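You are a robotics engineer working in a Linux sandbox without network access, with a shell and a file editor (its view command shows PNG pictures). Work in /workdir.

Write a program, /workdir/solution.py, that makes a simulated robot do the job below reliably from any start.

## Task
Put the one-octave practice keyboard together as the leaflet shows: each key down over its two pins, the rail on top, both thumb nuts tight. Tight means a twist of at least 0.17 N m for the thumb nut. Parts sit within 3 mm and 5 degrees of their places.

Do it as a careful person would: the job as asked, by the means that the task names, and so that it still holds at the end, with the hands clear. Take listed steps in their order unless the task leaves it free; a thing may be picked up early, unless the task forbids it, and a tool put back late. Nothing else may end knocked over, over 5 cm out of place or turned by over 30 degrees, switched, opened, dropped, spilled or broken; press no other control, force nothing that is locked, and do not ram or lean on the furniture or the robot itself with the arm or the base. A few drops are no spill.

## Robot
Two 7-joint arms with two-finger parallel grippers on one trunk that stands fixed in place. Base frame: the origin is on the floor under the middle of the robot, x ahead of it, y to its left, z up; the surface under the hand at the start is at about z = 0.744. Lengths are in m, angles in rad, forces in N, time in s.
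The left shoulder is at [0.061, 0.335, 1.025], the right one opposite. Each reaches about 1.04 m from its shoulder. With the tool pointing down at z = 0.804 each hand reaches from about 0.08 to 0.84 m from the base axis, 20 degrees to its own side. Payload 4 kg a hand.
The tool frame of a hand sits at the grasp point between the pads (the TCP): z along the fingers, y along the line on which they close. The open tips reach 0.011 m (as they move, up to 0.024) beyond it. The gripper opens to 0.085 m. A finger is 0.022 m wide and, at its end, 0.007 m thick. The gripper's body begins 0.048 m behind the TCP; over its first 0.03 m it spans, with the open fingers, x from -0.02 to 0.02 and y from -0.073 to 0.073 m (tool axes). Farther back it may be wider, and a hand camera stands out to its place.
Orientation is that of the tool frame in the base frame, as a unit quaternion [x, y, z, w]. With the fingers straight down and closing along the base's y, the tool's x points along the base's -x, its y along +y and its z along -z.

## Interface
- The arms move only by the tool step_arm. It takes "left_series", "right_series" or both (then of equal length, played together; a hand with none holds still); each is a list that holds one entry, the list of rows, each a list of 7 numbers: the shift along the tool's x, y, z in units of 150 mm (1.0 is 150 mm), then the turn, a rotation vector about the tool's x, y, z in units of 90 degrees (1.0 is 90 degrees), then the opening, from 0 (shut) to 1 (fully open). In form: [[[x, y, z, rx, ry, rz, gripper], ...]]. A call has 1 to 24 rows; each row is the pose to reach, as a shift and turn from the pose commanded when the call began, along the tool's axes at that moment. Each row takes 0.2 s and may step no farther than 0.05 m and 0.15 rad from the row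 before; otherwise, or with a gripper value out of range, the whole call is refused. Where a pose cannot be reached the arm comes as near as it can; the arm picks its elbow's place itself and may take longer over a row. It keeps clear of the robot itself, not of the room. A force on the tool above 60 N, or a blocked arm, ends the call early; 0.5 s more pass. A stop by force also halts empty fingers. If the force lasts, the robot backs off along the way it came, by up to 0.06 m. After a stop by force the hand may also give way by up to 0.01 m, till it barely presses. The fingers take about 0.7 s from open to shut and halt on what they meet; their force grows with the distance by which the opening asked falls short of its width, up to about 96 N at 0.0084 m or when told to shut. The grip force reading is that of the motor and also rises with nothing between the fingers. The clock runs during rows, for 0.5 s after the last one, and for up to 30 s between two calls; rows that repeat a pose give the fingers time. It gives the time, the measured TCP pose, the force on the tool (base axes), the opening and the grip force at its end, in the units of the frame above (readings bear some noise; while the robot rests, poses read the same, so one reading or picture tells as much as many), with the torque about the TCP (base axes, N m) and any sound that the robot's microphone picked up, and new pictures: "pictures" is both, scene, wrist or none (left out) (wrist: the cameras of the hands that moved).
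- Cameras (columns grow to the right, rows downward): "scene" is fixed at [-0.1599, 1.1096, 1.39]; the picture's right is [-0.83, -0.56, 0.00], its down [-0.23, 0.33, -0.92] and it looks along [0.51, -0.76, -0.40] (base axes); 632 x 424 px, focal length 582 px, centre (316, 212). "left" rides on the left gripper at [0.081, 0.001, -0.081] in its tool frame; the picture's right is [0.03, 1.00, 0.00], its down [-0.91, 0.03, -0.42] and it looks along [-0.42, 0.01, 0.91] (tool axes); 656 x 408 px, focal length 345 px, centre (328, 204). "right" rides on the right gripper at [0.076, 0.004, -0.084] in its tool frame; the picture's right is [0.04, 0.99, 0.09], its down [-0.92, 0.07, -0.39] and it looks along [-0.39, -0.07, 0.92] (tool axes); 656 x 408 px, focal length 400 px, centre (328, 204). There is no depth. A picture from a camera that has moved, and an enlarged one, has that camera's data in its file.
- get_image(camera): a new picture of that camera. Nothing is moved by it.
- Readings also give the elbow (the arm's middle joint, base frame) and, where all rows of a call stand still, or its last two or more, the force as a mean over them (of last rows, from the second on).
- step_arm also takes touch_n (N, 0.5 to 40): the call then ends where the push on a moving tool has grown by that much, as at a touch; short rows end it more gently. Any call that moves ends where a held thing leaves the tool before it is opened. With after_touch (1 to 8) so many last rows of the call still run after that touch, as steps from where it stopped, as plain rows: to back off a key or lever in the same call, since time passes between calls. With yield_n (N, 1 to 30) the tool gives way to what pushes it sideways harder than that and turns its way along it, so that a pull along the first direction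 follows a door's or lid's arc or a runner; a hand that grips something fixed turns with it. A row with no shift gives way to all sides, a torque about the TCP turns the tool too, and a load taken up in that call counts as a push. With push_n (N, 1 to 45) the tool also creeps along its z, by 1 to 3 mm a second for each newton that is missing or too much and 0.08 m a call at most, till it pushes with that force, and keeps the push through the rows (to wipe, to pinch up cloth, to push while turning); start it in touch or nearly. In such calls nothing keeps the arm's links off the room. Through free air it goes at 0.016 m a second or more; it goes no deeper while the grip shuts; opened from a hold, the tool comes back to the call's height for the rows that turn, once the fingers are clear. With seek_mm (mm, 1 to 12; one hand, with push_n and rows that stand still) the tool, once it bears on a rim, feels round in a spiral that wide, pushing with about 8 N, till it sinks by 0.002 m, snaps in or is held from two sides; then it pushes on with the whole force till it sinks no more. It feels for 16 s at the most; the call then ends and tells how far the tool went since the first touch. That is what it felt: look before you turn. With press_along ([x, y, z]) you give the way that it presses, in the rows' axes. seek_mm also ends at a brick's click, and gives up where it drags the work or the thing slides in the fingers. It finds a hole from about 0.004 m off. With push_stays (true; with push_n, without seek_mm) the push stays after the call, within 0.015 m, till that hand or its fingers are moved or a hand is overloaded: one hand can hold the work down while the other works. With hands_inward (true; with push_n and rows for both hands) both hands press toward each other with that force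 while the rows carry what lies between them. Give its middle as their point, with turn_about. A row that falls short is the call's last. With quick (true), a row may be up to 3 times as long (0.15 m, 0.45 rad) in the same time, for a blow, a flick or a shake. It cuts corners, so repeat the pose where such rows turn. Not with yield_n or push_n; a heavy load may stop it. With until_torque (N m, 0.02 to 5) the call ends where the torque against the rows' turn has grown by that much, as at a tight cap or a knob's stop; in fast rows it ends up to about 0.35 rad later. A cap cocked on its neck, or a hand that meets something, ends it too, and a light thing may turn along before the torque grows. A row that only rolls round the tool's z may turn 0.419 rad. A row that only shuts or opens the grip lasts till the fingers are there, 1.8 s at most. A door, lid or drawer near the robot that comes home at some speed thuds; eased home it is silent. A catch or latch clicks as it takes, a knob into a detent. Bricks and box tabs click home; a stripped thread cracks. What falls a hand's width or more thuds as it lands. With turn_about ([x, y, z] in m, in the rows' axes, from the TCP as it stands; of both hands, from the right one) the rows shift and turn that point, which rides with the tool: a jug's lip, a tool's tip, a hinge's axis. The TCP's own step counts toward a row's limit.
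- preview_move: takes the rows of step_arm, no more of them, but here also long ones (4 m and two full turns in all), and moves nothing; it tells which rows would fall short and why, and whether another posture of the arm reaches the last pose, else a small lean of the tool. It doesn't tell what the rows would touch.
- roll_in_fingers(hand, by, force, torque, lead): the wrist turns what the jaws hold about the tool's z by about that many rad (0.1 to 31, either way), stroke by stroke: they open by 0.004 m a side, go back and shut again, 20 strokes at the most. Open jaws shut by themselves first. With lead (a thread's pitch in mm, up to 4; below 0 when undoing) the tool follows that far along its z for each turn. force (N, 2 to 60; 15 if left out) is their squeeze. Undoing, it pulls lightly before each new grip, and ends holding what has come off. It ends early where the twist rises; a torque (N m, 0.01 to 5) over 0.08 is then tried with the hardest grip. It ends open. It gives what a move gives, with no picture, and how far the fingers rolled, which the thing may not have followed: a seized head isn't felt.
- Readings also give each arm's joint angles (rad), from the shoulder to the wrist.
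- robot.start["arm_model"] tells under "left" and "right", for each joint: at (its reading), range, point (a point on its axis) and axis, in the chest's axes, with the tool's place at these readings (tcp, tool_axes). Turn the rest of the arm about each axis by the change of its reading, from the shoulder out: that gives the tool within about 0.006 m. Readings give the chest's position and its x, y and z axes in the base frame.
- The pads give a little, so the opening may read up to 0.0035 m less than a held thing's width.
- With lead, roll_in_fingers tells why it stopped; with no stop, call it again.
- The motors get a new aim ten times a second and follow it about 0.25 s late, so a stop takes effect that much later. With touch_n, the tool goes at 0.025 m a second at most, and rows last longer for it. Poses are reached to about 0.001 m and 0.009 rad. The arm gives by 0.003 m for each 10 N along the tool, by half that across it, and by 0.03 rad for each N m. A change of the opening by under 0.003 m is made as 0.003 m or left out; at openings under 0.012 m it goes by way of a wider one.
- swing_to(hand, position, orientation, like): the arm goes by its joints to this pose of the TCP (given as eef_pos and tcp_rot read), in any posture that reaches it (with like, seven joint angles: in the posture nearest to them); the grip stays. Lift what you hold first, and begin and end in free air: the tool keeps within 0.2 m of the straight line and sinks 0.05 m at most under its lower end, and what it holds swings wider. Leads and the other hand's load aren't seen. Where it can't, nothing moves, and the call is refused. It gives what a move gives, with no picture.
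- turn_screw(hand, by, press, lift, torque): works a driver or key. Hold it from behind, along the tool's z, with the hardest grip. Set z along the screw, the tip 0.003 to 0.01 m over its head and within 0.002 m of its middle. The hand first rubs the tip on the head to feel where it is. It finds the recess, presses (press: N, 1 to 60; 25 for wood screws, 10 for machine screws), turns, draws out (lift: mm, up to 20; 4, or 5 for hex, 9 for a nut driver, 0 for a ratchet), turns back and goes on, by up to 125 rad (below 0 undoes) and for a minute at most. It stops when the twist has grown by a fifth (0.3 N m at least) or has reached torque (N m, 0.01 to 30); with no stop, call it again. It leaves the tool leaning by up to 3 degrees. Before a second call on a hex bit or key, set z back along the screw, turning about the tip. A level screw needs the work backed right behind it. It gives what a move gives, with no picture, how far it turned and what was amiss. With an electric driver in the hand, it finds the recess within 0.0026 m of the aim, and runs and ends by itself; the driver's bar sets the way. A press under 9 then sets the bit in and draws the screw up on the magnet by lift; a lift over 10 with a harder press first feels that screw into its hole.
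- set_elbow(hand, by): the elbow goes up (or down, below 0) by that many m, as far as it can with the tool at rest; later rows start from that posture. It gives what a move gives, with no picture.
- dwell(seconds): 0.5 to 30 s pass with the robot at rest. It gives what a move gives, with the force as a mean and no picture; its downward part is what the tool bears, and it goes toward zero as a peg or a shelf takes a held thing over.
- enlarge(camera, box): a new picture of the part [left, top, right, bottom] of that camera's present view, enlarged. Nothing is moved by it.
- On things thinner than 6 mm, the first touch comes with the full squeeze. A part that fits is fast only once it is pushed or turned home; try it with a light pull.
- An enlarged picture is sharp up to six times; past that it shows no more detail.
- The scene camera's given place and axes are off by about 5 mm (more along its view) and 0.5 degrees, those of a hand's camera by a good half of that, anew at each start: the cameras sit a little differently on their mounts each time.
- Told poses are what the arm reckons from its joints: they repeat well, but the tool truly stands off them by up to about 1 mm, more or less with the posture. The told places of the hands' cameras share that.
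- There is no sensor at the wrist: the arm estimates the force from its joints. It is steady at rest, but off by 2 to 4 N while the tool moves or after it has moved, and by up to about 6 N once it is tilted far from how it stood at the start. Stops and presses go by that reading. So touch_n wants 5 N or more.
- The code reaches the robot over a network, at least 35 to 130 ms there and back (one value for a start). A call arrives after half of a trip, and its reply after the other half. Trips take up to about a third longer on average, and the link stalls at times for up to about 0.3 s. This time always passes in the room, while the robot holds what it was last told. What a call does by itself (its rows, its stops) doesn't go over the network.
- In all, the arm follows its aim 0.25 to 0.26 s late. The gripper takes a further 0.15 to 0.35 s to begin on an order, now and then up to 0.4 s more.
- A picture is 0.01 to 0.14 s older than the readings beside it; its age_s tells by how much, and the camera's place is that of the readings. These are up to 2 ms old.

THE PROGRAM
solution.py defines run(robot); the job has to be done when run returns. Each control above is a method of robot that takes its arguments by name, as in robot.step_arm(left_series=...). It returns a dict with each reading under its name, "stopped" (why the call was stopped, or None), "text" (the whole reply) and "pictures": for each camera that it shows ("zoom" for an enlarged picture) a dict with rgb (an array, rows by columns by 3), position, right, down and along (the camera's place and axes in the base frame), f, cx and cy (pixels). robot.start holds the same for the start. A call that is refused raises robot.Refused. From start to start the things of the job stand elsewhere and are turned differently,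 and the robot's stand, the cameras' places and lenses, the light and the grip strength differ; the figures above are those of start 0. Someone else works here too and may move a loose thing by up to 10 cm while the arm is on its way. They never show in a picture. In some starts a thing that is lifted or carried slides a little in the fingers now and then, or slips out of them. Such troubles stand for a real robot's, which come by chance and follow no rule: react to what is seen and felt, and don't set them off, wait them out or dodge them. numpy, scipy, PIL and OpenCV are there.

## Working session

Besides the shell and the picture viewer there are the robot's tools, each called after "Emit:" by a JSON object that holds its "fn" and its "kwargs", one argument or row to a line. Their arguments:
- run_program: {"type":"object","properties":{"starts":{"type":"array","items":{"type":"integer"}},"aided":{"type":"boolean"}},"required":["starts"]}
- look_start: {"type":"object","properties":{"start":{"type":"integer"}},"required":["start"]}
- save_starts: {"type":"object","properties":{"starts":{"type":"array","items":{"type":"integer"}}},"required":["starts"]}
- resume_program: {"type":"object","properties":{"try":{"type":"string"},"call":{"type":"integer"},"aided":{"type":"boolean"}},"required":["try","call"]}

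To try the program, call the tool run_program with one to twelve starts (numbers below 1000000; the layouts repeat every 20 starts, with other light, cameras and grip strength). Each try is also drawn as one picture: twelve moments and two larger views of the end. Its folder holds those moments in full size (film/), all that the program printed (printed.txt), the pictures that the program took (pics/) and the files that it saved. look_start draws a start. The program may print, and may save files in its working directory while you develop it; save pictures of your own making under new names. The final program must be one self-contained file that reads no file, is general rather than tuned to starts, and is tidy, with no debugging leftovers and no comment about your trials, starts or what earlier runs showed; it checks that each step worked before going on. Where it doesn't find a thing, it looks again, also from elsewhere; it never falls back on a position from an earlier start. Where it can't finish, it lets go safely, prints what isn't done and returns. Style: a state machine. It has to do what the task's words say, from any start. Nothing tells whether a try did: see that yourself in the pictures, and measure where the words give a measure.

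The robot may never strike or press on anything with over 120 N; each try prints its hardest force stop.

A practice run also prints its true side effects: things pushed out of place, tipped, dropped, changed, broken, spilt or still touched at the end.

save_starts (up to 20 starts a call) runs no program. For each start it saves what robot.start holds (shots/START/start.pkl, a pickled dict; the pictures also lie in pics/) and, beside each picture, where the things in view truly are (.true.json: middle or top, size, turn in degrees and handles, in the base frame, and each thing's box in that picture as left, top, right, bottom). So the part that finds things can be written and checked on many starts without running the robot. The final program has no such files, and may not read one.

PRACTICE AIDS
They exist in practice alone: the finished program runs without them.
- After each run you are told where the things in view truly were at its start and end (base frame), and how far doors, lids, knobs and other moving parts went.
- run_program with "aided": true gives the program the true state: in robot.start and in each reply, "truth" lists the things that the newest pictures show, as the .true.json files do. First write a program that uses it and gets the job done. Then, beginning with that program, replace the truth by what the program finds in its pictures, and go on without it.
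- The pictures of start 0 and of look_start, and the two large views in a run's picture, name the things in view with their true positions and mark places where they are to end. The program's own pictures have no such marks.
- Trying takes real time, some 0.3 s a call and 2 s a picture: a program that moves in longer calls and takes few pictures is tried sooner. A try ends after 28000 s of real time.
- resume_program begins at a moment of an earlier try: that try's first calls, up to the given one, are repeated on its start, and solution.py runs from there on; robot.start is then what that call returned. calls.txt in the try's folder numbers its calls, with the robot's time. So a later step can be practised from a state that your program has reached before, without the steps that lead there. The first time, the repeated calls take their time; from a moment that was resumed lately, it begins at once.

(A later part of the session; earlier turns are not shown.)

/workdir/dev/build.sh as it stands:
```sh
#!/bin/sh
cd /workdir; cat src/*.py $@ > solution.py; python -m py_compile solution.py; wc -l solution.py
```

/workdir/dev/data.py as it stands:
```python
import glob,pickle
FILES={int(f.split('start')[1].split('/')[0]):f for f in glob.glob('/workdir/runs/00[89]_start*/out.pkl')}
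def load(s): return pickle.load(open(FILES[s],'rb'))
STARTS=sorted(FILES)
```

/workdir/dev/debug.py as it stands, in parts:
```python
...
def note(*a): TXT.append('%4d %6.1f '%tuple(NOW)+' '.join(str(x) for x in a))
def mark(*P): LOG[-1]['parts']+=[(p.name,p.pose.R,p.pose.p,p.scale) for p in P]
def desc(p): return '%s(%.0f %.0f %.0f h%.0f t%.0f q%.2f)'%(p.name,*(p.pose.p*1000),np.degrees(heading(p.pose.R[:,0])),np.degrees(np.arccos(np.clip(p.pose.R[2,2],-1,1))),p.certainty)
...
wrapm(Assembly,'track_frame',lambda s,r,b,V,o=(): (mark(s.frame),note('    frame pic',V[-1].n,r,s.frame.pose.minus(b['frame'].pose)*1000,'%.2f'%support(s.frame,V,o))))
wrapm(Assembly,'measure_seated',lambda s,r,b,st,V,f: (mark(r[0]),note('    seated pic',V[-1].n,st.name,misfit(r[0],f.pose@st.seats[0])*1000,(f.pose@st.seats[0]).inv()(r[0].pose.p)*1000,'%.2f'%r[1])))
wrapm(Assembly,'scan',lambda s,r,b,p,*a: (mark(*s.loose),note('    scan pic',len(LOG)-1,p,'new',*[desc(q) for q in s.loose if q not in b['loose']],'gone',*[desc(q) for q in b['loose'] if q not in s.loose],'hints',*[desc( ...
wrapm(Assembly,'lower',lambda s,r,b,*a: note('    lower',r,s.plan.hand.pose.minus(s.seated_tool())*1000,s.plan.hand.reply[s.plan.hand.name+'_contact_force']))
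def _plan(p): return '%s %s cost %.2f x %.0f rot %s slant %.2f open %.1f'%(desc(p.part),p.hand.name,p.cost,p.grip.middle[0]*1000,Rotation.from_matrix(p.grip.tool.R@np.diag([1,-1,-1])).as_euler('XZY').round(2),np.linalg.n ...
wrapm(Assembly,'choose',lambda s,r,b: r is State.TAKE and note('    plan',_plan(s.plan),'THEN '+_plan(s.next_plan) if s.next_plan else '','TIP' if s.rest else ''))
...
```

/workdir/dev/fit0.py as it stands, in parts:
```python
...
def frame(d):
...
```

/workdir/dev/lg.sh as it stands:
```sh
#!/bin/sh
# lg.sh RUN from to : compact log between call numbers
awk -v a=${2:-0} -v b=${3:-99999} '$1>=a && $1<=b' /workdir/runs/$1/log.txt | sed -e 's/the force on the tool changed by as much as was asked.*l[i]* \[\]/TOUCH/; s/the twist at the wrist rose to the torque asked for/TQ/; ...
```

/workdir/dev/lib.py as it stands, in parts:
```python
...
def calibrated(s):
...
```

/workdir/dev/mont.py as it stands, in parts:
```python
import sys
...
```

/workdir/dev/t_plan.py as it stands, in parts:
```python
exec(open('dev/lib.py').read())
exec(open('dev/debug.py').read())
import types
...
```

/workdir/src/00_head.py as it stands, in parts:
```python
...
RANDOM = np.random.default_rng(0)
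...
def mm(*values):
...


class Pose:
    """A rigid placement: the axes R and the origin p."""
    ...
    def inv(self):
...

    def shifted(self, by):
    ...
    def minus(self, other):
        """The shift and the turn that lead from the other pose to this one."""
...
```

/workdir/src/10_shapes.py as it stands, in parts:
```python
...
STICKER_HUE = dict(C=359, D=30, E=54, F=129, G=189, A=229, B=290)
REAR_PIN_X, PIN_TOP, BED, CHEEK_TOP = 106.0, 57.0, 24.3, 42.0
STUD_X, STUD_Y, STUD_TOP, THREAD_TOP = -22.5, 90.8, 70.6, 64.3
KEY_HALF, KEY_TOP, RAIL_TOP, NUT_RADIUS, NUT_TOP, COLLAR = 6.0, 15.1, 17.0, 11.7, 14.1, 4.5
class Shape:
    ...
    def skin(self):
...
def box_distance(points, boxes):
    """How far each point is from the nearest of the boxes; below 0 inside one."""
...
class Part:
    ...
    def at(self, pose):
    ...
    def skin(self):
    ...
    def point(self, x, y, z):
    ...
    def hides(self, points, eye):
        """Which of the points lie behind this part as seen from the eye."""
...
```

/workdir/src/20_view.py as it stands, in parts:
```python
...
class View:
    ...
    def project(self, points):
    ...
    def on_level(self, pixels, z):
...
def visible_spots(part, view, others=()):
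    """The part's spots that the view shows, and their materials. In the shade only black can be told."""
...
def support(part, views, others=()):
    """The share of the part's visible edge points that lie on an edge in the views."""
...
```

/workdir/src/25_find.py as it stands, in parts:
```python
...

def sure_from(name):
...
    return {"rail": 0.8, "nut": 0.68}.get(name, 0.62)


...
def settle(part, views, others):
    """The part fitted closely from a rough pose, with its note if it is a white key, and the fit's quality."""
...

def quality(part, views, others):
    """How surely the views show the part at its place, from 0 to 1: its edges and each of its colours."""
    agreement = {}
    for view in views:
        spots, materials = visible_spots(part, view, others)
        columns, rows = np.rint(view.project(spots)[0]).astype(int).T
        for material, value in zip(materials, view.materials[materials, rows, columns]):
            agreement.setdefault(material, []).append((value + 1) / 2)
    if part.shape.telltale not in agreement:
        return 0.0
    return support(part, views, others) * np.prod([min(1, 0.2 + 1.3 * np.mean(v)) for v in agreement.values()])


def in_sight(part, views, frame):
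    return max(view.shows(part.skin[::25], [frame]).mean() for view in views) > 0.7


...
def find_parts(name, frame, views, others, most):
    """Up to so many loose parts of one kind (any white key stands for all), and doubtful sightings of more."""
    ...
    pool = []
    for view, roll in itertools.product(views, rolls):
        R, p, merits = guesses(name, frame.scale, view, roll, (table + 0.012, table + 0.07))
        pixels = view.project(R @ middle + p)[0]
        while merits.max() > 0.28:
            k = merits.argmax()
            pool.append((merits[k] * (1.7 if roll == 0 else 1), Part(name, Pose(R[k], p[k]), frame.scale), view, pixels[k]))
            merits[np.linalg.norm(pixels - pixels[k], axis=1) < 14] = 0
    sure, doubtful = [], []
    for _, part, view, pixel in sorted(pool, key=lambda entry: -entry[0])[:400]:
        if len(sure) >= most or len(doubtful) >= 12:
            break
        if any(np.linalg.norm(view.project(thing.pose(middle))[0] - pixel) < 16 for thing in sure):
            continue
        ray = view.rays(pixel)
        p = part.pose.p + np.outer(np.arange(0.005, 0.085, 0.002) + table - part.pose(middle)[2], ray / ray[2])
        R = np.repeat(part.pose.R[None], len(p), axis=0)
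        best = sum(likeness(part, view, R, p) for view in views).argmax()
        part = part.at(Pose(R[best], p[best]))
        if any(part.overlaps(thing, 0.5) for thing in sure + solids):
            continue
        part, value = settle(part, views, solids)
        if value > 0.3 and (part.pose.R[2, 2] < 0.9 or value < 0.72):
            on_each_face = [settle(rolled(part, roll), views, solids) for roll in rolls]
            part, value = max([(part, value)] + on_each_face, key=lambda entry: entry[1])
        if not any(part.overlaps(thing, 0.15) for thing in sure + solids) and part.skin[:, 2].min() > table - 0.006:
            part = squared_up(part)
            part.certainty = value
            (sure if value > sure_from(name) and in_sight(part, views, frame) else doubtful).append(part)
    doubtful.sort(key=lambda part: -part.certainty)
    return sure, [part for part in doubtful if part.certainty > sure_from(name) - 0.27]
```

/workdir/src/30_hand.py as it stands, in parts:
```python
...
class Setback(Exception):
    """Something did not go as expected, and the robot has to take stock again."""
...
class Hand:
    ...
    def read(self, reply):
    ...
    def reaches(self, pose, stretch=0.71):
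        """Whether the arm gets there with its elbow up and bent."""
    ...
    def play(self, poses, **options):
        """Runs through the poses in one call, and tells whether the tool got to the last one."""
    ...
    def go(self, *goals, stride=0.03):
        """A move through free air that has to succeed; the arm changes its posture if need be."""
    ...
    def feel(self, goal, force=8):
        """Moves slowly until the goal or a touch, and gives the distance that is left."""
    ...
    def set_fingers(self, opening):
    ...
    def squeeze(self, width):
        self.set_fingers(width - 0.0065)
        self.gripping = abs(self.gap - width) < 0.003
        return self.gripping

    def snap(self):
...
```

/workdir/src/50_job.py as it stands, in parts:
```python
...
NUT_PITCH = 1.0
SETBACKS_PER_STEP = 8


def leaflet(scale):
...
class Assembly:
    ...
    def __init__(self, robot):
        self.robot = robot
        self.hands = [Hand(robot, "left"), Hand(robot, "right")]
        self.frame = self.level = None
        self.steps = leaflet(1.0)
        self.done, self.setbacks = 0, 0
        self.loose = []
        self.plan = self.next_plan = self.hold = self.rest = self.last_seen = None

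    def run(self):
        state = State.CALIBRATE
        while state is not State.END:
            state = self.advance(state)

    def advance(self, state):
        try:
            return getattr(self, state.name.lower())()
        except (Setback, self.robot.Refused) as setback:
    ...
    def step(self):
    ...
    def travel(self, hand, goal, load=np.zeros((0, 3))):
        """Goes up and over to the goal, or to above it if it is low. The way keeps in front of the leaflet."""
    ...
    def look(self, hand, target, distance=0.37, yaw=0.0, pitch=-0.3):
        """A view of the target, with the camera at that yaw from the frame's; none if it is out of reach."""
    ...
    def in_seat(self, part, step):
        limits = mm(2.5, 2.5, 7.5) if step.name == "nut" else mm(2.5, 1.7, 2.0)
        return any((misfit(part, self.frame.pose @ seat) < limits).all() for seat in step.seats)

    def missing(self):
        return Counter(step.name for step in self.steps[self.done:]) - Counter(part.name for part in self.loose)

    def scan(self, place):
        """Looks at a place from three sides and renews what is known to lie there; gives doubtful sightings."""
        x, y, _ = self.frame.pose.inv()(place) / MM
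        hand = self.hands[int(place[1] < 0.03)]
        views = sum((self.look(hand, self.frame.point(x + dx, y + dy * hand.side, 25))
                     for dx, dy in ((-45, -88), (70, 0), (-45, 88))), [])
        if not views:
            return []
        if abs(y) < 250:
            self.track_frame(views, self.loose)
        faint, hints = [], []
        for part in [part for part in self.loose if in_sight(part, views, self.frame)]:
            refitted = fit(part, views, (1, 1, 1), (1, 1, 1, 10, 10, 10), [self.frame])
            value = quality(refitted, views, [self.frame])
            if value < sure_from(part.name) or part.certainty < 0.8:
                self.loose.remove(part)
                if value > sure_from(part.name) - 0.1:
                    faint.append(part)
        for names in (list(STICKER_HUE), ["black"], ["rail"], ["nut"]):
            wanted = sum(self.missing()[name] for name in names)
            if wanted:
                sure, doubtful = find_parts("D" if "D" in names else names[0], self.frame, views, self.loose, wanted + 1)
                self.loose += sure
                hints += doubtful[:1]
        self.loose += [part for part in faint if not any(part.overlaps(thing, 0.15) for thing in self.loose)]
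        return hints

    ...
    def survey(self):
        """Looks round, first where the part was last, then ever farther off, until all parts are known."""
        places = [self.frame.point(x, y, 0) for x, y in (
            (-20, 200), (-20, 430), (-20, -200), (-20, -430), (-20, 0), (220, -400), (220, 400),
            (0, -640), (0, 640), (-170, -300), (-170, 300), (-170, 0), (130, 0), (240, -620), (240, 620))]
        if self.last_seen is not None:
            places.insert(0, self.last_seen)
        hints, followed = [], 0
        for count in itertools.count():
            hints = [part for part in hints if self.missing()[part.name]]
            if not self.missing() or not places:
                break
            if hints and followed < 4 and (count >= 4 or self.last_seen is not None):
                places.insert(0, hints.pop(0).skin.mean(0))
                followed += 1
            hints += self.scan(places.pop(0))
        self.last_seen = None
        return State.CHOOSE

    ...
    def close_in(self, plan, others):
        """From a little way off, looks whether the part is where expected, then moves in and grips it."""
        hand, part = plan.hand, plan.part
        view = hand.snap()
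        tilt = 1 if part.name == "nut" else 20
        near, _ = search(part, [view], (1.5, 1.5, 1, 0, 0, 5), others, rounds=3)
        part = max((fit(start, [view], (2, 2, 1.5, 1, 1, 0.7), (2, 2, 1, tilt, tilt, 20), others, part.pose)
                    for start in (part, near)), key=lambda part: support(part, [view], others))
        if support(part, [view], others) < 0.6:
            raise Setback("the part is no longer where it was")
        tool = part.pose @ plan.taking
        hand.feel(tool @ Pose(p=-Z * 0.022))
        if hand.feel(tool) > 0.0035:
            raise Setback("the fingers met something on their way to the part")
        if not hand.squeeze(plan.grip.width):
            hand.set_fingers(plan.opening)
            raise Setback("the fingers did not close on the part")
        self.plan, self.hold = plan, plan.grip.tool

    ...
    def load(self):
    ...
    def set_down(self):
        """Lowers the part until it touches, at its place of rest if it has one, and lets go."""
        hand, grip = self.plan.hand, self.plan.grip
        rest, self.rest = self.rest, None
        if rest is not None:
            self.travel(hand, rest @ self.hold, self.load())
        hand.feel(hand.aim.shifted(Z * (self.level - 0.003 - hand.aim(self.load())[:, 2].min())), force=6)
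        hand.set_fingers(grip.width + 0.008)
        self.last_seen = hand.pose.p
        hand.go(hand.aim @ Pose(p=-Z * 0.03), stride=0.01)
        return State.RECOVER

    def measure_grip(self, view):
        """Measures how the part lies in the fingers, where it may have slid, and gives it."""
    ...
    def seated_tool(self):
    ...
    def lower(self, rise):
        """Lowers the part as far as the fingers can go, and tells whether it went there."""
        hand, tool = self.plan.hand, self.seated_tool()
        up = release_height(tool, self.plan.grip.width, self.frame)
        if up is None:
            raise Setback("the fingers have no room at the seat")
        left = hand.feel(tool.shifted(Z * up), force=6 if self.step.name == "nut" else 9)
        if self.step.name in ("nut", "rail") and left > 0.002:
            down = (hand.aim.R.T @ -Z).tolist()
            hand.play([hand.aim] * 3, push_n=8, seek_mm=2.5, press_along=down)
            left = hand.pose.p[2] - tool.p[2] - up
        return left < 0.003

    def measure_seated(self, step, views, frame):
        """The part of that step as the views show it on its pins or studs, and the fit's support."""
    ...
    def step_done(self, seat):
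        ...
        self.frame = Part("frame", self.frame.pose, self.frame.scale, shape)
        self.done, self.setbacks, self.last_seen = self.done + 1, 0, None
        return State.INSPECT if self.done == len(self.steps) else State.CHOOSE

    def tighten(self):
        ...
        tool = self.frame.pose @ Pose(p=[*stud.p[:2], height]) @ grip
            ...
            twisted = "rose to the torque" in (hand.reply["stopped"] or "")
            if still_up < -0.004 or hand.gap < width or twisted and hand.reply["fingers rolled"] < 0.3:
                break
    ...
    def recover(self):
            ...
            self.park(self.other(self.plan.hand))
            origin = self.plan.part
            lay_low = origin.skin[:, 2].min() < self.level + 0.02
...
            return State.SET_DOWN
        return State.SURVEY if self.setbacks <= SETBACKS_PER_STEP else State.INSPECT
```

```bash
cd /workdir; dev/lg.sh 019_start11 | grep -v TOUCH; cut -c1-200 pics/t_plan.txt
```

```text
 407 1005.2 frame pic 0 True [ 0.03 0.89 0.3 -0.26 -0.13 -0.08] 0.82
 407 1005.2 seated pic 0 nut [0.1 0.19 4.62] [0.1 0.19 4.6 ] 0.81
 410 1009.8 squeeze pic 0 24.0 0.0228 54.1 [-0.3, -1.0, -0.9]
 410 1009.8 grabbed [ 0.52 0.61 4.13 -7.26 2.67 2.69] [-0.3, -1.0, -0.9] 0.0228
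 411 1011.6 push4 [ 0.42 0.41 4.13 -2.99 -7.21 -1.32] [-2.1, -0.5, 4.7] 0.0228
 412 1013.5 push8 [ 0.42 0.31 3.93 -2.99 -7.21 -1.32] [-2.7, 0.0, 8.9] 0.0228
 413 1016.7 turn [ 0.12 -0.69 4.03 2.84 -1.05 2.69] [-2.5, -1.1, 6.7] 0.0228
 415 1020.3 SHORT left [0.4 0.2 0.86] [-0.37 0.26 -3.29 -3.17 -4.08 -8. ] [0.26, 0.428, -0.134, 2.047, 0.094, 0.667, -0.504]
 418 1022.9 frame pic 1 True [ 0.04 -0.07 0.16 -0.27 0.18 -0.22] 0.88
 418 1022.9 seated pic 1 nut [0.32 0.56 4.57] [-0.32 -0.56 4.56] 0.82
 421 1027.3 squeeze pic 1 24.0 0.0228 54.1 [-1.1, -1.3, -0.6]
 421 1027.3 grabbed [-0.65 -0.55 4.59 1.17 -3.29 -5.09] [-1.1, -1.3, -0.6] 0.0228
 424 1030.0 grip pic 2 [-0.05 0.16 0.07 -2.13 0.06 0. ] 0.82
 424 1030.0 frame pic 2 True [-0.1 0.06 -0.19 -0.19 -0.45 0.02] 0.85
 426 1031.8 grip pic 3 [-0.08 0.17 0.07 -1.88 -0.66 0. ] 0.80
 426 1031.8 frame pic 3 True [ 0.12 -0.18 0.1 -0.18 0.61 -1.77] 0.79
 426 1031.8 seated-grab [ 0.39 0.7 -4.61 -2.21 -0.6 -1.74]
 428 1034.1 TRY 0 0 [-0.15 -0.47 4.65] [-1.2, 0.2, -0.8] True
 431 1037.1 TRY -0.5 0 [-0.75 0.23 4.45] [-0.5, -0.9, 1.3] True
 434 1040.1 TRY -1 0 [-0.95 0.03 4.75] [-0.7, -1.8, 0.5] True
 437 1043.1 TRY -1.5 0 [-1.35 0.03 4.65] [-0.5, -1.7, 0.4] True
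 440 1046.0 TRY -2 0 [-2.55 -0.27 6.35] [0.4, -0.8, 0.6] True
 443 1049.1 TRY -2.5 0 [-1.25 -0.87 4.35] [-1.1, -1.9, 0.5] True
 446 1052.1 TRY 0.5 0 [-0.35 0.13 4.55] [-0.5, -0.6, 1.3] True
 449 1055.1 TRY 1 0 [0.15 0.23 4.45] [-2.4, -2.7, 0.8] True
 452 1058.2 TRY 1.5 0 [1.85 0.03 6.15] [-1.5, -0.8, 1.2] True
 455 1061.2 TRY 2 0 [1.95 0.33 6.05] [-1.9, -0.3, 1.0] True
 458 1064.2 TRY -0.5 -1.5 [-0.25 -1.67 5.85] [-1.4, -1.7, 0.1] True
 461 1067.2 TRY -0.5 -1 [-0.55 -0.67 4.25] [-0.7, -1.9, -0.5] True
 464 1070.2 TRY -0.5 -0.5 [-1.25 -0.67 4.45] [-1.5, -1.7, 0.2] True
 467 1073.2 TRY -0.5 0.5 [-0.45 0.13 4.35] [0.1, -1.3, -0.5] True
 470 1076.3 TRY -0.5 1 [-0.75 1.53 5.85] [-1.3, -1.0, 0.6] True
 473 1079.2 TRY -0.5 1.5 [-0.25 1.63 5.75] [-1.0, 0.1, -0.4] True
 476 1081.8 grip pic 4 [ 0.07 0.07 -0.22 -0.22 -2.76 -0. ] 0.82
 476 1081.8 frame pic 4 True [-0.22 0.25 0.04 -0.19 0.06 1.13] 0.80
 486 1093.0 frame pic 5 True [ 0.17 -0.01 0.15 0.82 -0.21 0.6 ] 0.86
 486 1093.0 seated pic 5 nut [0.01 0.02 4.71] [ 0.01 -0.02 4.71] 0.78
 491 1105.0 frame pic 6 True [ 0.18 -0.66 -0.17 0.51 -0.64 -0.61] 0.85
 491 1105.0 seated pic 6 nut [0. 0.26 4.95] [ 0. -0.26 4.94] 0.78
 494 1109.6 squeeze pic 6 24.0 0.0228 55.1 [-2.2, -0.1, 0.5]
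 494 1109.6 grabbed [ 0.21 -0.44 4.9 0.45 -4.66 1.53] [-2.2, -0.1, 0.5] 0.0228
 497 1112.2 grip pic 7 [ 0.17 0.27 -0.06 -5.74 0.58 -0. ] 0.80
 497 1112.2 frame pic 7 True [-0.03 -0.07 -0.29 0.05 -0.51 1.42] 0.83
 499 1114.0 grip pic 8 [ 0.1 0.35 -0.08 -6.69 -0.93 -0. ] 0.80
 499 1114.0 frame pic 8 True [ 0.03 -0.11 0.46 -0.22 1. -1.62] 0.85
 499 1114.0 seated-grab [ 0.14 0.46 -4.86 -6.8 -0.8 -0.21]
 501 1116.4 TRY 0 0 [ 0.05 -0.34 4.71] [-1.2, 0.4, 1.7] True
 504 1119.4 TRY -0.5 0 [-0.45 0.36 6.11] [-0.4, -0.5, 2.5] True
 507 1122.6 TRY -1 0 [-0.55 -0.44 4.61] [-1.8, -1.4, 2.3] True
 510 1125.6 TRY -1.5 0 [-1.05 -0.14 4.61] [-2.0, 0.1, 3.5] True
 513 1128.7 TRY -2 0 [-1.75 0.26 6.31] [-1.0, -0.8, 1.3] True
 516 1131.8 TRY -2.5 0 [-2.55 0.06 6.21] [-2.4, -1.3, 2.8] True
 519 1135.0 TRY 0.5 0 [-0.15 -0.14 4.81] [-1.3, -0.7, 2.1] True
 522 1138.0 TRY 1 0 [1.45 0.76 6.31] [-2.2, -1.3, 1.9] True
 525 1141.0 TRY 1.5 0 [ 1.25 -0.44 6.21] [-1.5, -0.5, 2.8] True
 528 1144.1 TRY 2 0 [2.15 0.36 6.11] [-2.1, -0.5, 0.7] True
 531 1147.7 TRY -0.5 -1.5 [-0.35 -1.24 4.31] [-1.4, -0.5, 2.6] True
 534 1150.7 TRY -0.5 -1 [-0.15 -0.94 4.21] [-1.4, -0.1, 2.9] True
 537 1153.9 TRY -0.5 -0.5 [-0.45 -0.14 4.31] [0.2, -0.9, 1.0] True
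 540 1157.0 TRY -0.5 0.5 [-0.55 0.16 4.31] [-2.2, -1.0, 1.7] True
 543 1160.0 TRY -0.5 1 [-0.45 1.16 6.11] [-2.6, -0.8, 2.4] True
 546 1163.2 TRY -0.5 1.5 [-0.35 2.06 6.01] [-2.1, -0.1, 3.1] True
 549 1165.7 grip pic 9 [ 0.43 0.17 -0.32 -3.71 1.76 -0. ] 0.82
 549 1165.7 frame pic 9 True [ 0.01 -0.08 -0.11 -0.19 0.05 -0.23] 0.84
 559 1177.2 frame pic 10 True [-0.07 -0.04 -0.18 0.24 -0.48 -0.11] 0.84
 559 1177.2 seated pic 10 nut [0.45 0.36 5.46] [-0.45 -0.36 5.46] 0.78
0: find 4s plan 1s
1: find 4s plan 1s
2: find 11s
     FAIL black key left of B the part is not to be found plan 1s
3: find 4s plan 1s
4: find 4s plan 1s
5: find 6s
     black key left of B black(471 42 741 h26 t88 q0.80) left cost 1.19 x -16 rot [1.57 0.   0.  ] slant 0.00 open 21.6 THEN black(468 5 881 h180 t45 q0.00) right cost 1.11 x 79 rot [ 0.    0.   -0.15
6: find 5s
     left thumb nut nut(566 -332 746 h18 t90 q0.84) right cost 2.41 x 0 rot [-0.75  1.57  0.  ] slant 0.00 open 33.7   plan 1s
7: find 5s nut/r 0.4 plan 1s
8: find 7s
     FAIL rail the part is not to be found plan 1s
9: find 8s black/r 0.4 black/r 0.4 black/r 0.4
     FAIL rail the part is not to be found nut/r 0.4 plan 1s
10: find 4s nut/r 0.4 plan 1s
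11: find 4s plan 1s
12: find 7s
     key C C(394 620 749 h-28 t88 q0.82) left cost 0.00 x -62 rot [1.57 0.   0.  ] slant 0.00 open 25.7 THEN C(426 5 887 h180 t45 q0.00) right cost 0.45 x 35 rot [ 0.    0.   -0.15] slant 0.00 open 27
13: find 6s
     key C C(524 579 757 h4 t89 q0.71) left cost 0.00 x -62 rot [1.57 0.   0.  ] slant 0.00 open 26.5 THEN C(437 6 896 h180 t45 q0.00) right cost 1.22 x 56 rot [ 0.   0.  -0.3] slant 0.00 open 28.4  b
14: find 4s
     FAIL left thumb nut the part is not to be found plan 1s
15: find 4s black/l 1.1 black/r 0.9 black/r 0.4 black/r 0.4
     black key left of B black(610 -132 747 h159 t0 q0.90) right cost 1.50 x 35 rot [0. 0. 0.] slant 0.20 open 21.8   nut/r 0.9 plan 2s
16: find 5s plan 1s
17: find 5s nut/r 0.4 plan 1s
18: find 7s black/r 0.5
     FAIL rail the part is not to be found plan 1s
19: find 4s plan 1s
40: find 5s
     black key left of B black(448 -137 758 h-29 t89 q0.85) right cost 0.00 x -62 rot [1.57 0.   0.  ] slant 0.00 open 37.6 THEN black(454 -8 887 h0 t45 q0.00) left cost 0.00 x 35 rot [0. 0. 0.] slant
42: find 6s
     black key left of B black(457 -90 772 h5 t178 q0.86) right cost 0.41 x -90 rot [3.14 0.   0.  ] slant 0.00 open 23.1 THEN black(467 -8 895 h0 t90 q0.00) left cost 0.00 x 35 rot [0. 0. 0.] slant 0
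```

```bash
cd /workdir
python - <<'E'
s=open('src/10_shapes.py').read()
s=s.replace("-22.5, 90.8, 70.6, 64.3","-22.9, 90.55, 70.6, 64.3")
open('src/10_shapes.py','w').write(s)
s=open('src/25_find.py').read()
s=s.replace('''def sure_from(name):
    """The quality from which a sighting counts. The plainer a shape, the more it takes."""
    return {"rail": 0.8, "nut": 0.68}.get(name, 0.62)
''','''def sure_from(part):
    """The quality from which a sighting counts. The plainer the part looks, the more it takes."""
    if part.name == "rail" and abs(part.pose.R[2, 2]) < 0.8:
        return 0.82
    return 0.66 if part.name in ("rail", "nut") else 0.62
''').replace("sure_from(name)","sure_from(part)")
open('src/25_find.py','w').write(s)
s=open('src/50_job.py').read()
s=s.replace("sure_from(part.name)","sure_from(part)")
open('src/50_job.py','w').write(s)
E
cat > dev/t_find.py <<'E'
exec(open('dev/lib.py').read())
KIND={'white key':'w','black key':'b','key rail':'r','thumb nut':'n'}
def kind(p): return 'w' if p.name in STICKER_HUE else p.name[0]
def mid(p): b=p.shape.boxes*p.scale;return p.pose((b[:,0].min(0)+b[:,1].max(0))/2)
def true(p,T): return any(KIND.get(t['name'])==kind(p) and np.linalg.norm((mid(p)-t['centre'])*[1,1,.5])<.006 for t in T)
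def one(s):
    V,cams,T,f=calibrated(s);txt='%d:'%s;L=[]
    for name,hand,most in(('D','left',7),('black','right',5),('rail','right',1),('nut','right',2)):
        W=[v for v in V if v.hand==hand and v.tag in('survey','extra','find')]
        S,D=find_parts(name,f,W,L,most+1);L+=S;G=[p for p in S if true(p,T)]
        txt+=' | %s %d %.2f%s'%(name[0],len(G),min([p.certainty for p in G]+[1]),' MISS' if len(G)<most else '')
        for p in S+D[:1]:
            if p not in G and p.certainty>.5: txt+=' %s%.2f/t%.0f'%('t' if true(p,T) else 'FALSE' if p in S else 'f',p.certainty,np.degrees(np.arccos(np.clip(p.pose.R[2,2],-1,1))))
    return txt
from multiprocessing import Pool
with Pool(2) as p:
    for t in p.imap(one,[int(a) for a in sys.argv[1:]] or STARTS):print(t,flush=True)
E
timeout 570 python dev/t_find.py
```

```text
0: | D 7 0.72 | b 5 0.75 | r 1 0.86 f0.61/t14 | n 2 0.87 f0.62/t115
1: | D 7 0.82 | b 5 0.80 | r 1 0.92 f0.63/t83 | n 2 0.88 f0.61/t26
2: | D 7 0.83 | b 4 0.72 MISS | r 1 0.83 f0.57/t96 | n 2 0.79 f0.53/t109
3: | D 7 0.78 | b 5 0.78 | r 1 0.85 f0.51/t20 | n 2 0.86 f0.62/t69
4: | D 7 0.84 | b 5 0.86 | r 1 0.95 FALSE0.84/t81 f0.71/t104 | n 2 0.83
5: | D 7 0.76 | b 5 0.66 | r 1 0.92 | n 2 0.88 f0.56/t21
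6: | D 7 0.82 | b 5 0.80 | r 1 0.86 f0.59/t3 | n 2 0.81
```

```bash
cd /workdir && ps aux --sort=-%cpu | head -8 | cut -c1-150; free -m; time timeout 200 python dev/t_find.py 7 8
```

```text
USER       PID %CPU %MEM    VSZ   RSS TTY      STAT START   TIME COMMAND
root         1  0.3  0.3  64944 13128 ?        S<Ll Jan04   0:50 /process_api --firecracker-init --addr 0.0.0.0:2024 --max-ws-buffer-size 32768 --bloc
root      2510  0.2  0.0      0     0 ?        I    Jan04   0:28 [kdamond.0]
root      3528  0.0  0.0      0     0 ?        I    00:03   0:00 [kworker/0:2-events]
root        15  0.0  0.0      0     0 ?        I    Jan04   0:01 [rcu_preempt]
643        449  0.0  0.0   7664  1152 ?        Sl   Jan04   0:01 line_io_tools/binary_backend --uid 1000 --gid 1000 --startup-timeout 60 --env {"AWS_C
root        46  0.0  0.0      0     0 ?        SN   Jan04   0:01 [khugepaged]
               total        used        free      shared  buff/cache   available
Mem:            3983         339        3492          13         377        3644
Swap:              0           0           0
7: | D 7 0.77 | b 5 0.80 | r 1 0.79 | n 2 0.83
8: | D 7 0.79 | b 5 0.72 | r 1 0.79 f0.60/t110 | n 2 0.82 f0.54/t92
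real	3m8.410s
user	5m17.944s
sys	0m0.888s
```

```bash
cd /workdir && python - <<'E'
s=open('src/25_find.py').read()
s=s.replace("""    sure, doubtful = [], []
""","""    sure, doubtful, tried = [], [], 0
""").replace("""        if len(sure) >= most or len(doubtful) >= 12:
            break
        if any(np.linalg.norm(view.project(thing.pose(middle))[0] - pixel) < 16 for thing in sure):
""","""        if len(sure) >= most or tried >= len(sure) + 20:
            break
        if any(thing.hides(view.on_level(pixel[None], table), view.pose.p).all() for thing in sure + others):
""").replace("""        part, value = settle(part, views, solids)
        if value > 0.3""","""        tried += 1
        part, value = settle(part, views, solids)
        if value > 0.3""").replace("return 0.82","return 0.86")
open('src/25_find.py','w').write(s)
s=open('dev/t_find.py').read()
s=s.replace("txt='%d:'%s;L=[]","txt='%d:'%s;L=[];t0=time.time()").replace("    return txt\n","    return txt+' %.0fs'%(time.time()-t0)\n")
open('dev/t_find.py','w').write(s)
E
timeout 570 python dev/t_find.py
```

```text
0: | D 7 0.72 | b 5 0.75 | r 1 0.86 f0.65/t13 | n 2 0.87 f0.62/t111 22s
1: | D 7 0.82 | b 5 0.68 | r 1 0.91 f0.72/t54 | n 2 0.89 22s
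2: | D 7 0.83 | b 4 0.73 MISS | r 1 0.83 f0.53/t12 | n 2 0.79 f0.51/t118 21s
3: | D 7 0.79 | b 5 0.78 | r 1 0.85 | n 2 0.84 21s
4: | D 7 0.84 | b 5 0.86 | r 1 0.95 f0.74/t100 | n 2 0.84 20s
5: | D 7 0.76 | b 5 0.65 | r 1 0.92 | n 2 0.89 21s
6: | D 7 0.82 | b 5 0.80 | r 1 0.86 FALSE0.66/t1 f0.58/t3 | n 2 0.85 19s
7: | D 7 0.77 | b 5 0.79 | r 1 0.80 | n 2 0.81 22s
8: | D 7 0.79 | b 5 0.72 | r 1 0.79 f0.63/t118 | n 2 0.82 13s
9: | D 7 0.76 | b 5 0.78 | r 1 0.79 f0.59/t92 | n 2 0.75 17s
10: | D 7 0.75 | b 5 0.84 | r 1 0.86 f0.80/t105 | n 2 0.87 22s
11: | D 7 0.84 | b 5 0.80 | r 1 0.93 f0.63/t100 | n 2 0.89 25s
12: | D 7 0.79 | b 5 0.82 | r 1 0.89 f0.51/t4 | n 2 0.92 24s
13: | D 7 0.71 | b 5 0.81 | r 1 0.80 FALSE0.74/t24 f0.71/t123 | n 2 0.74 17s
14: | D 7 0.78 | b 5 0.77 | r 1 0.82 f0.54/t13 | n 1 0.78 MISS 31s
15: | D 7 0.82 | b 5 0.88 | r 1 0.93 f0.74/t60 | n 2 0.93 f0.52/t100 30s
16: | D 7 0.81 | b 5 0.87 | r 1 0.95 f0.73/t126 | n 2 0.92 29s
17: | D 7 0.82 | b 5 0.74 | r 1 0.91 | n 2 0.83 21s
18: | D 7 0.74 | b 5 0.75 | r 1 0.78 f0.64/t86 | n 2 0.84 FALSE0.71/t118 23s
19: | D 7 0.75 | b 5 0.80 | r 1 0.85 f0.63/t92 | n 2 0.85 f0.60/t86 21s
40: | D 7 0.82 | b 5 0.85 | r 1 0.90 | n 2 0.87 16s
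42: | D 7 0.87 | b 5 0.80 f0.53/t178 | r 1 0.86 f0.79/t81 | n 2 0.82 26s
```

```bash
cd /workdir && python - <<'E'
s=open('src/30_hand.py').read()
s=s.replace("self.set_fingers(width - 0.0065)\n        self.gripping = abs(self.gap - width) < 0.003","self.set_fingers(width - 0.0075)\n        self.gripping = -0.0036 < self.gap - width < 0.0025")
open('src/30_hand.py','w').write(s)

s=open('src/40_grips.py').read()
s=s.rstrip('\n')+'''


def free_place(part, hand, hold, frame, others):
    """Where to put a held part aside: where it came from, or else on the emptiest spot beside the frame."""
    spots = [frame.pose @ Pose(p=mm(20, y * hand.side, 20)) for y in range(150, 420, 10)]
    if part.skin[:, 2].min() < frame.pose.p[2] + 0.02:
        spots.insert(0, part.pose)

    def room(spot):
        points = part.at(spot).skin[::5]
        nearest = min(box_distance(thing.pose.inv()(points), thing.shape.boxes).min() for thing in [frame] + others)
        return hand.reaches(spot @ hold), nearest + (spot is part.pose and nearest > 0.003)

    return max(spots, key=room)


'''
open('src/40_grips.py','w').write(s)

s=open('src/50_job.py').read()
s=s.replace("""            state = self.advance(state)

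""","""            state = self.advance(state)
        if self.done < len(self.steps):
            print("Not done:", ", ".join(step.title for step in self.steps[self.done:]))

""",1)
s=s.replace("""    def missing(self):
        return Counter(step.name for step in self.steps[self.done:]) - Counter(part.name for part in self.loose)
""","""    def missing(self, certainty=0.0):
        known = Counter(part.name for part in self.loose if part.certainty >= certainty)
        return Counter(step.name for step in self.steps[self.done:]) - known
""")
s=s.replace("wanted = sum(self.missing()[name] for name in names)","wanted = sum(self.missing(BEYOND_DOUBT)[name] for name in names)")
s=s.replace("part.certainty < 0.8:","part.certainty < BEYOND_DOUBT:")
s=s.replace("SETBACKS_PER_STEP = 8\n","SETBACKS_PER_STEP = 8\nBEYOND_DOUBT = 0.77\n")
s=s.replace("""        views = sum((self.look(hand, self.frame.point(x + dx, y + dy * hand.side, 25))
""","""        x, y = RANDOM.normal((x, y), 15 * (self.setbacks > 1))
        views = sum((self.look(hand, self.frame.point(x + dx, y + dy * hand.side, 25))
""")
s=s.replace("""            places.insert(0, self.last_seen)
        hints""","""            places = sorted(places + [self.last_seen], key=lambda place: np.linalg.norm(place - self.last_seen))
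        hints""")
s=s.replace("""            origin = self.plan.part
            lay_low = origin.skin[:, 2].min() < self.level + 0.02
            self.rest = origin.pose if lay_low and self.plan.hand.reaches(origin.pose @ self.hold) else None
""","""            self.rest = free_place(self.plan.part, self.plan.hand, self.hold, self.frame, self.loose)
""")
s=s.replace("""        rest, self.rest = self.rest, None
        if rest is not None:
            self.travel(hand, rest @ self.hold, self.load())
""","""        if self.setbacks <= SETBACKS_PER_STEP + 1:
            self.travel(hand, self.rest @ self.hold, self.load())
""")
s=s.replace("Lowers the part until it touches, at its place of rest if it has one, and lets go.","Lowers the part until it touches and lets go: at its place of rest or, as a last resort, where it is.")
s=s.replace("""        if support(part, [view], others) < 0.6:
            raise Setback("the part is no longer""","""        if support(part, [view], others) < 0.6 or colour_match(part, [view], others) < 0.55:
            raise Setback("the part is no longer""")
s=s.replace("mm(2.5, 2.5, 7.5) if step.name == \"nut\" else mm(2.5, 1.7, 2.0)","mm(2.5, 2.5, 7.5) if step.name == \"nut\" else mm(2.5, 1.7, 1.7)")
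s=s.replace('hand.reply["fingers rolled"] < 0.3','hand.reply["fingers rolled"] < 0.12')
# in-seat hypothesis in scans
s=s.replace("""        faint, hints = [], []
""","""            part, _ = self.measure_seated(self.step, views, self.frame)
            if self.released and self.in_seat(part, self.step) and quality(part, views, [self.frame]) > 0.6:
                self.loose.append(part)
                return []
        faint, hints = [], []
""")
s=s.replace("""        self.loose = []
        self.plan =""","""        self.loose, self.released = [], False
        self.plan =""")
s=s.replace("""                self.last_seen = hand.pose.p
                hand.go(hand.aim.shifted(Z * 0.06)""","""                self.last_seen, self.released = hand.pose.p, True
                hand.go(hand.aim.shifted(Z * 0.06)""")
s=s.replace("self.done, self.setbacks, self.last_seen = self.done + 1, 0, None","self.done, self.setbacks, self.last_seen, self.released = self.done + 1, 0, None, False")
# look on the way down
s=s.replace("""        left = hand.feel(tool.shifted(Z * up), force=6 if self.step.name == "nut" else 9)
        if self.step.name in ("nut", "rail") and left > 0.002:
            down = (hand.aim.R.T @ -Z).tolist()
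            hand.play([hand.aim] * 3, push_n=8, seek_mm=2.5, press_along=down)
            left = hand.pose.p[2] - tool.p[2] - up
        return left < 0.003
""","""        if self.step.name == "nut":
            if hand.feel(tool.shifted(Z * up), force=6) > 0.003:
                hand.play([hand.aim] * 3, push_n=8, seek_mm=2.5, press_along=(-Z @ hand.aim.R).tolist())
            return hand.pose.p[2] - tool.p[2] < up + 0.0035
        if hand.feel(tool.shifted(Z * max(up, rise - 0.012)), force=7) > 0.003:
            return False
        self.measure_grip(hand.snap())
        if np.linalg.norm(self.seated_tool().minus(tool) * [1, 1, 1, 0.05, 0.05, 0.05]) > 0.003:
            return False
        return hand.feel(tool.shifted(Z * up), force=9) < 0.005
""")
open('src/50_job.py','w').write(s)

s=open('src/25_find.py').read()
a=s.index("def quality(");b=s.index("def in_sight")
s=s[:a]+'''def colour_match(part, views, others, required=()):
    """How well each of the part's materials shows where it should, from 0 to 1."""
    agreement = {material: [] for material in required}
    for view in views:
        spots, materials = visible_spots(part, view, others)
        columns, rows = np.rint(view.project(spots)[0]).astype(int).T
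        for material, value in zip(materials, view.materials[materials, rows, columns]):
            agreement.setdefault(material, []).append((value + 1) / 2)
    return np.prod([min(1, 0.2 + 1.3 * np.mean(values)) if values else 0 for values in agreement.values()])


def quality(part, views, others):
    """How surely the views show the part at its place, by its edges and its colours, from 0 to 1."""
    return support(part, views, others) * colour_match(part, views, others, [part.shape.telltale])


'''+s[b:]
open('src/25_find.py','w').write(s)
s=open('dev/debug.py').read()
s=s.replace("def _plan(p)","""_cm=colour_match
def colour_match(part,views,others,required=()):
    r=_cm(part,views,others,required)
    if not required: mark(part);note('    close pic',views[0].n,desc(part),'sup %.2f col %.2f'%(support(part,views,others),r))
    return r
def _plan(p)""")
s=s.replace("""'%.2f'%r[1])))""","""'%.2f col %.2f'%(r[1],_cm(r[0],V,[f])))))""")
open('dev/debug.py','w').write(s)
E
dev/build.sh dev/debug.py
```

```text
1555 solution.py
```

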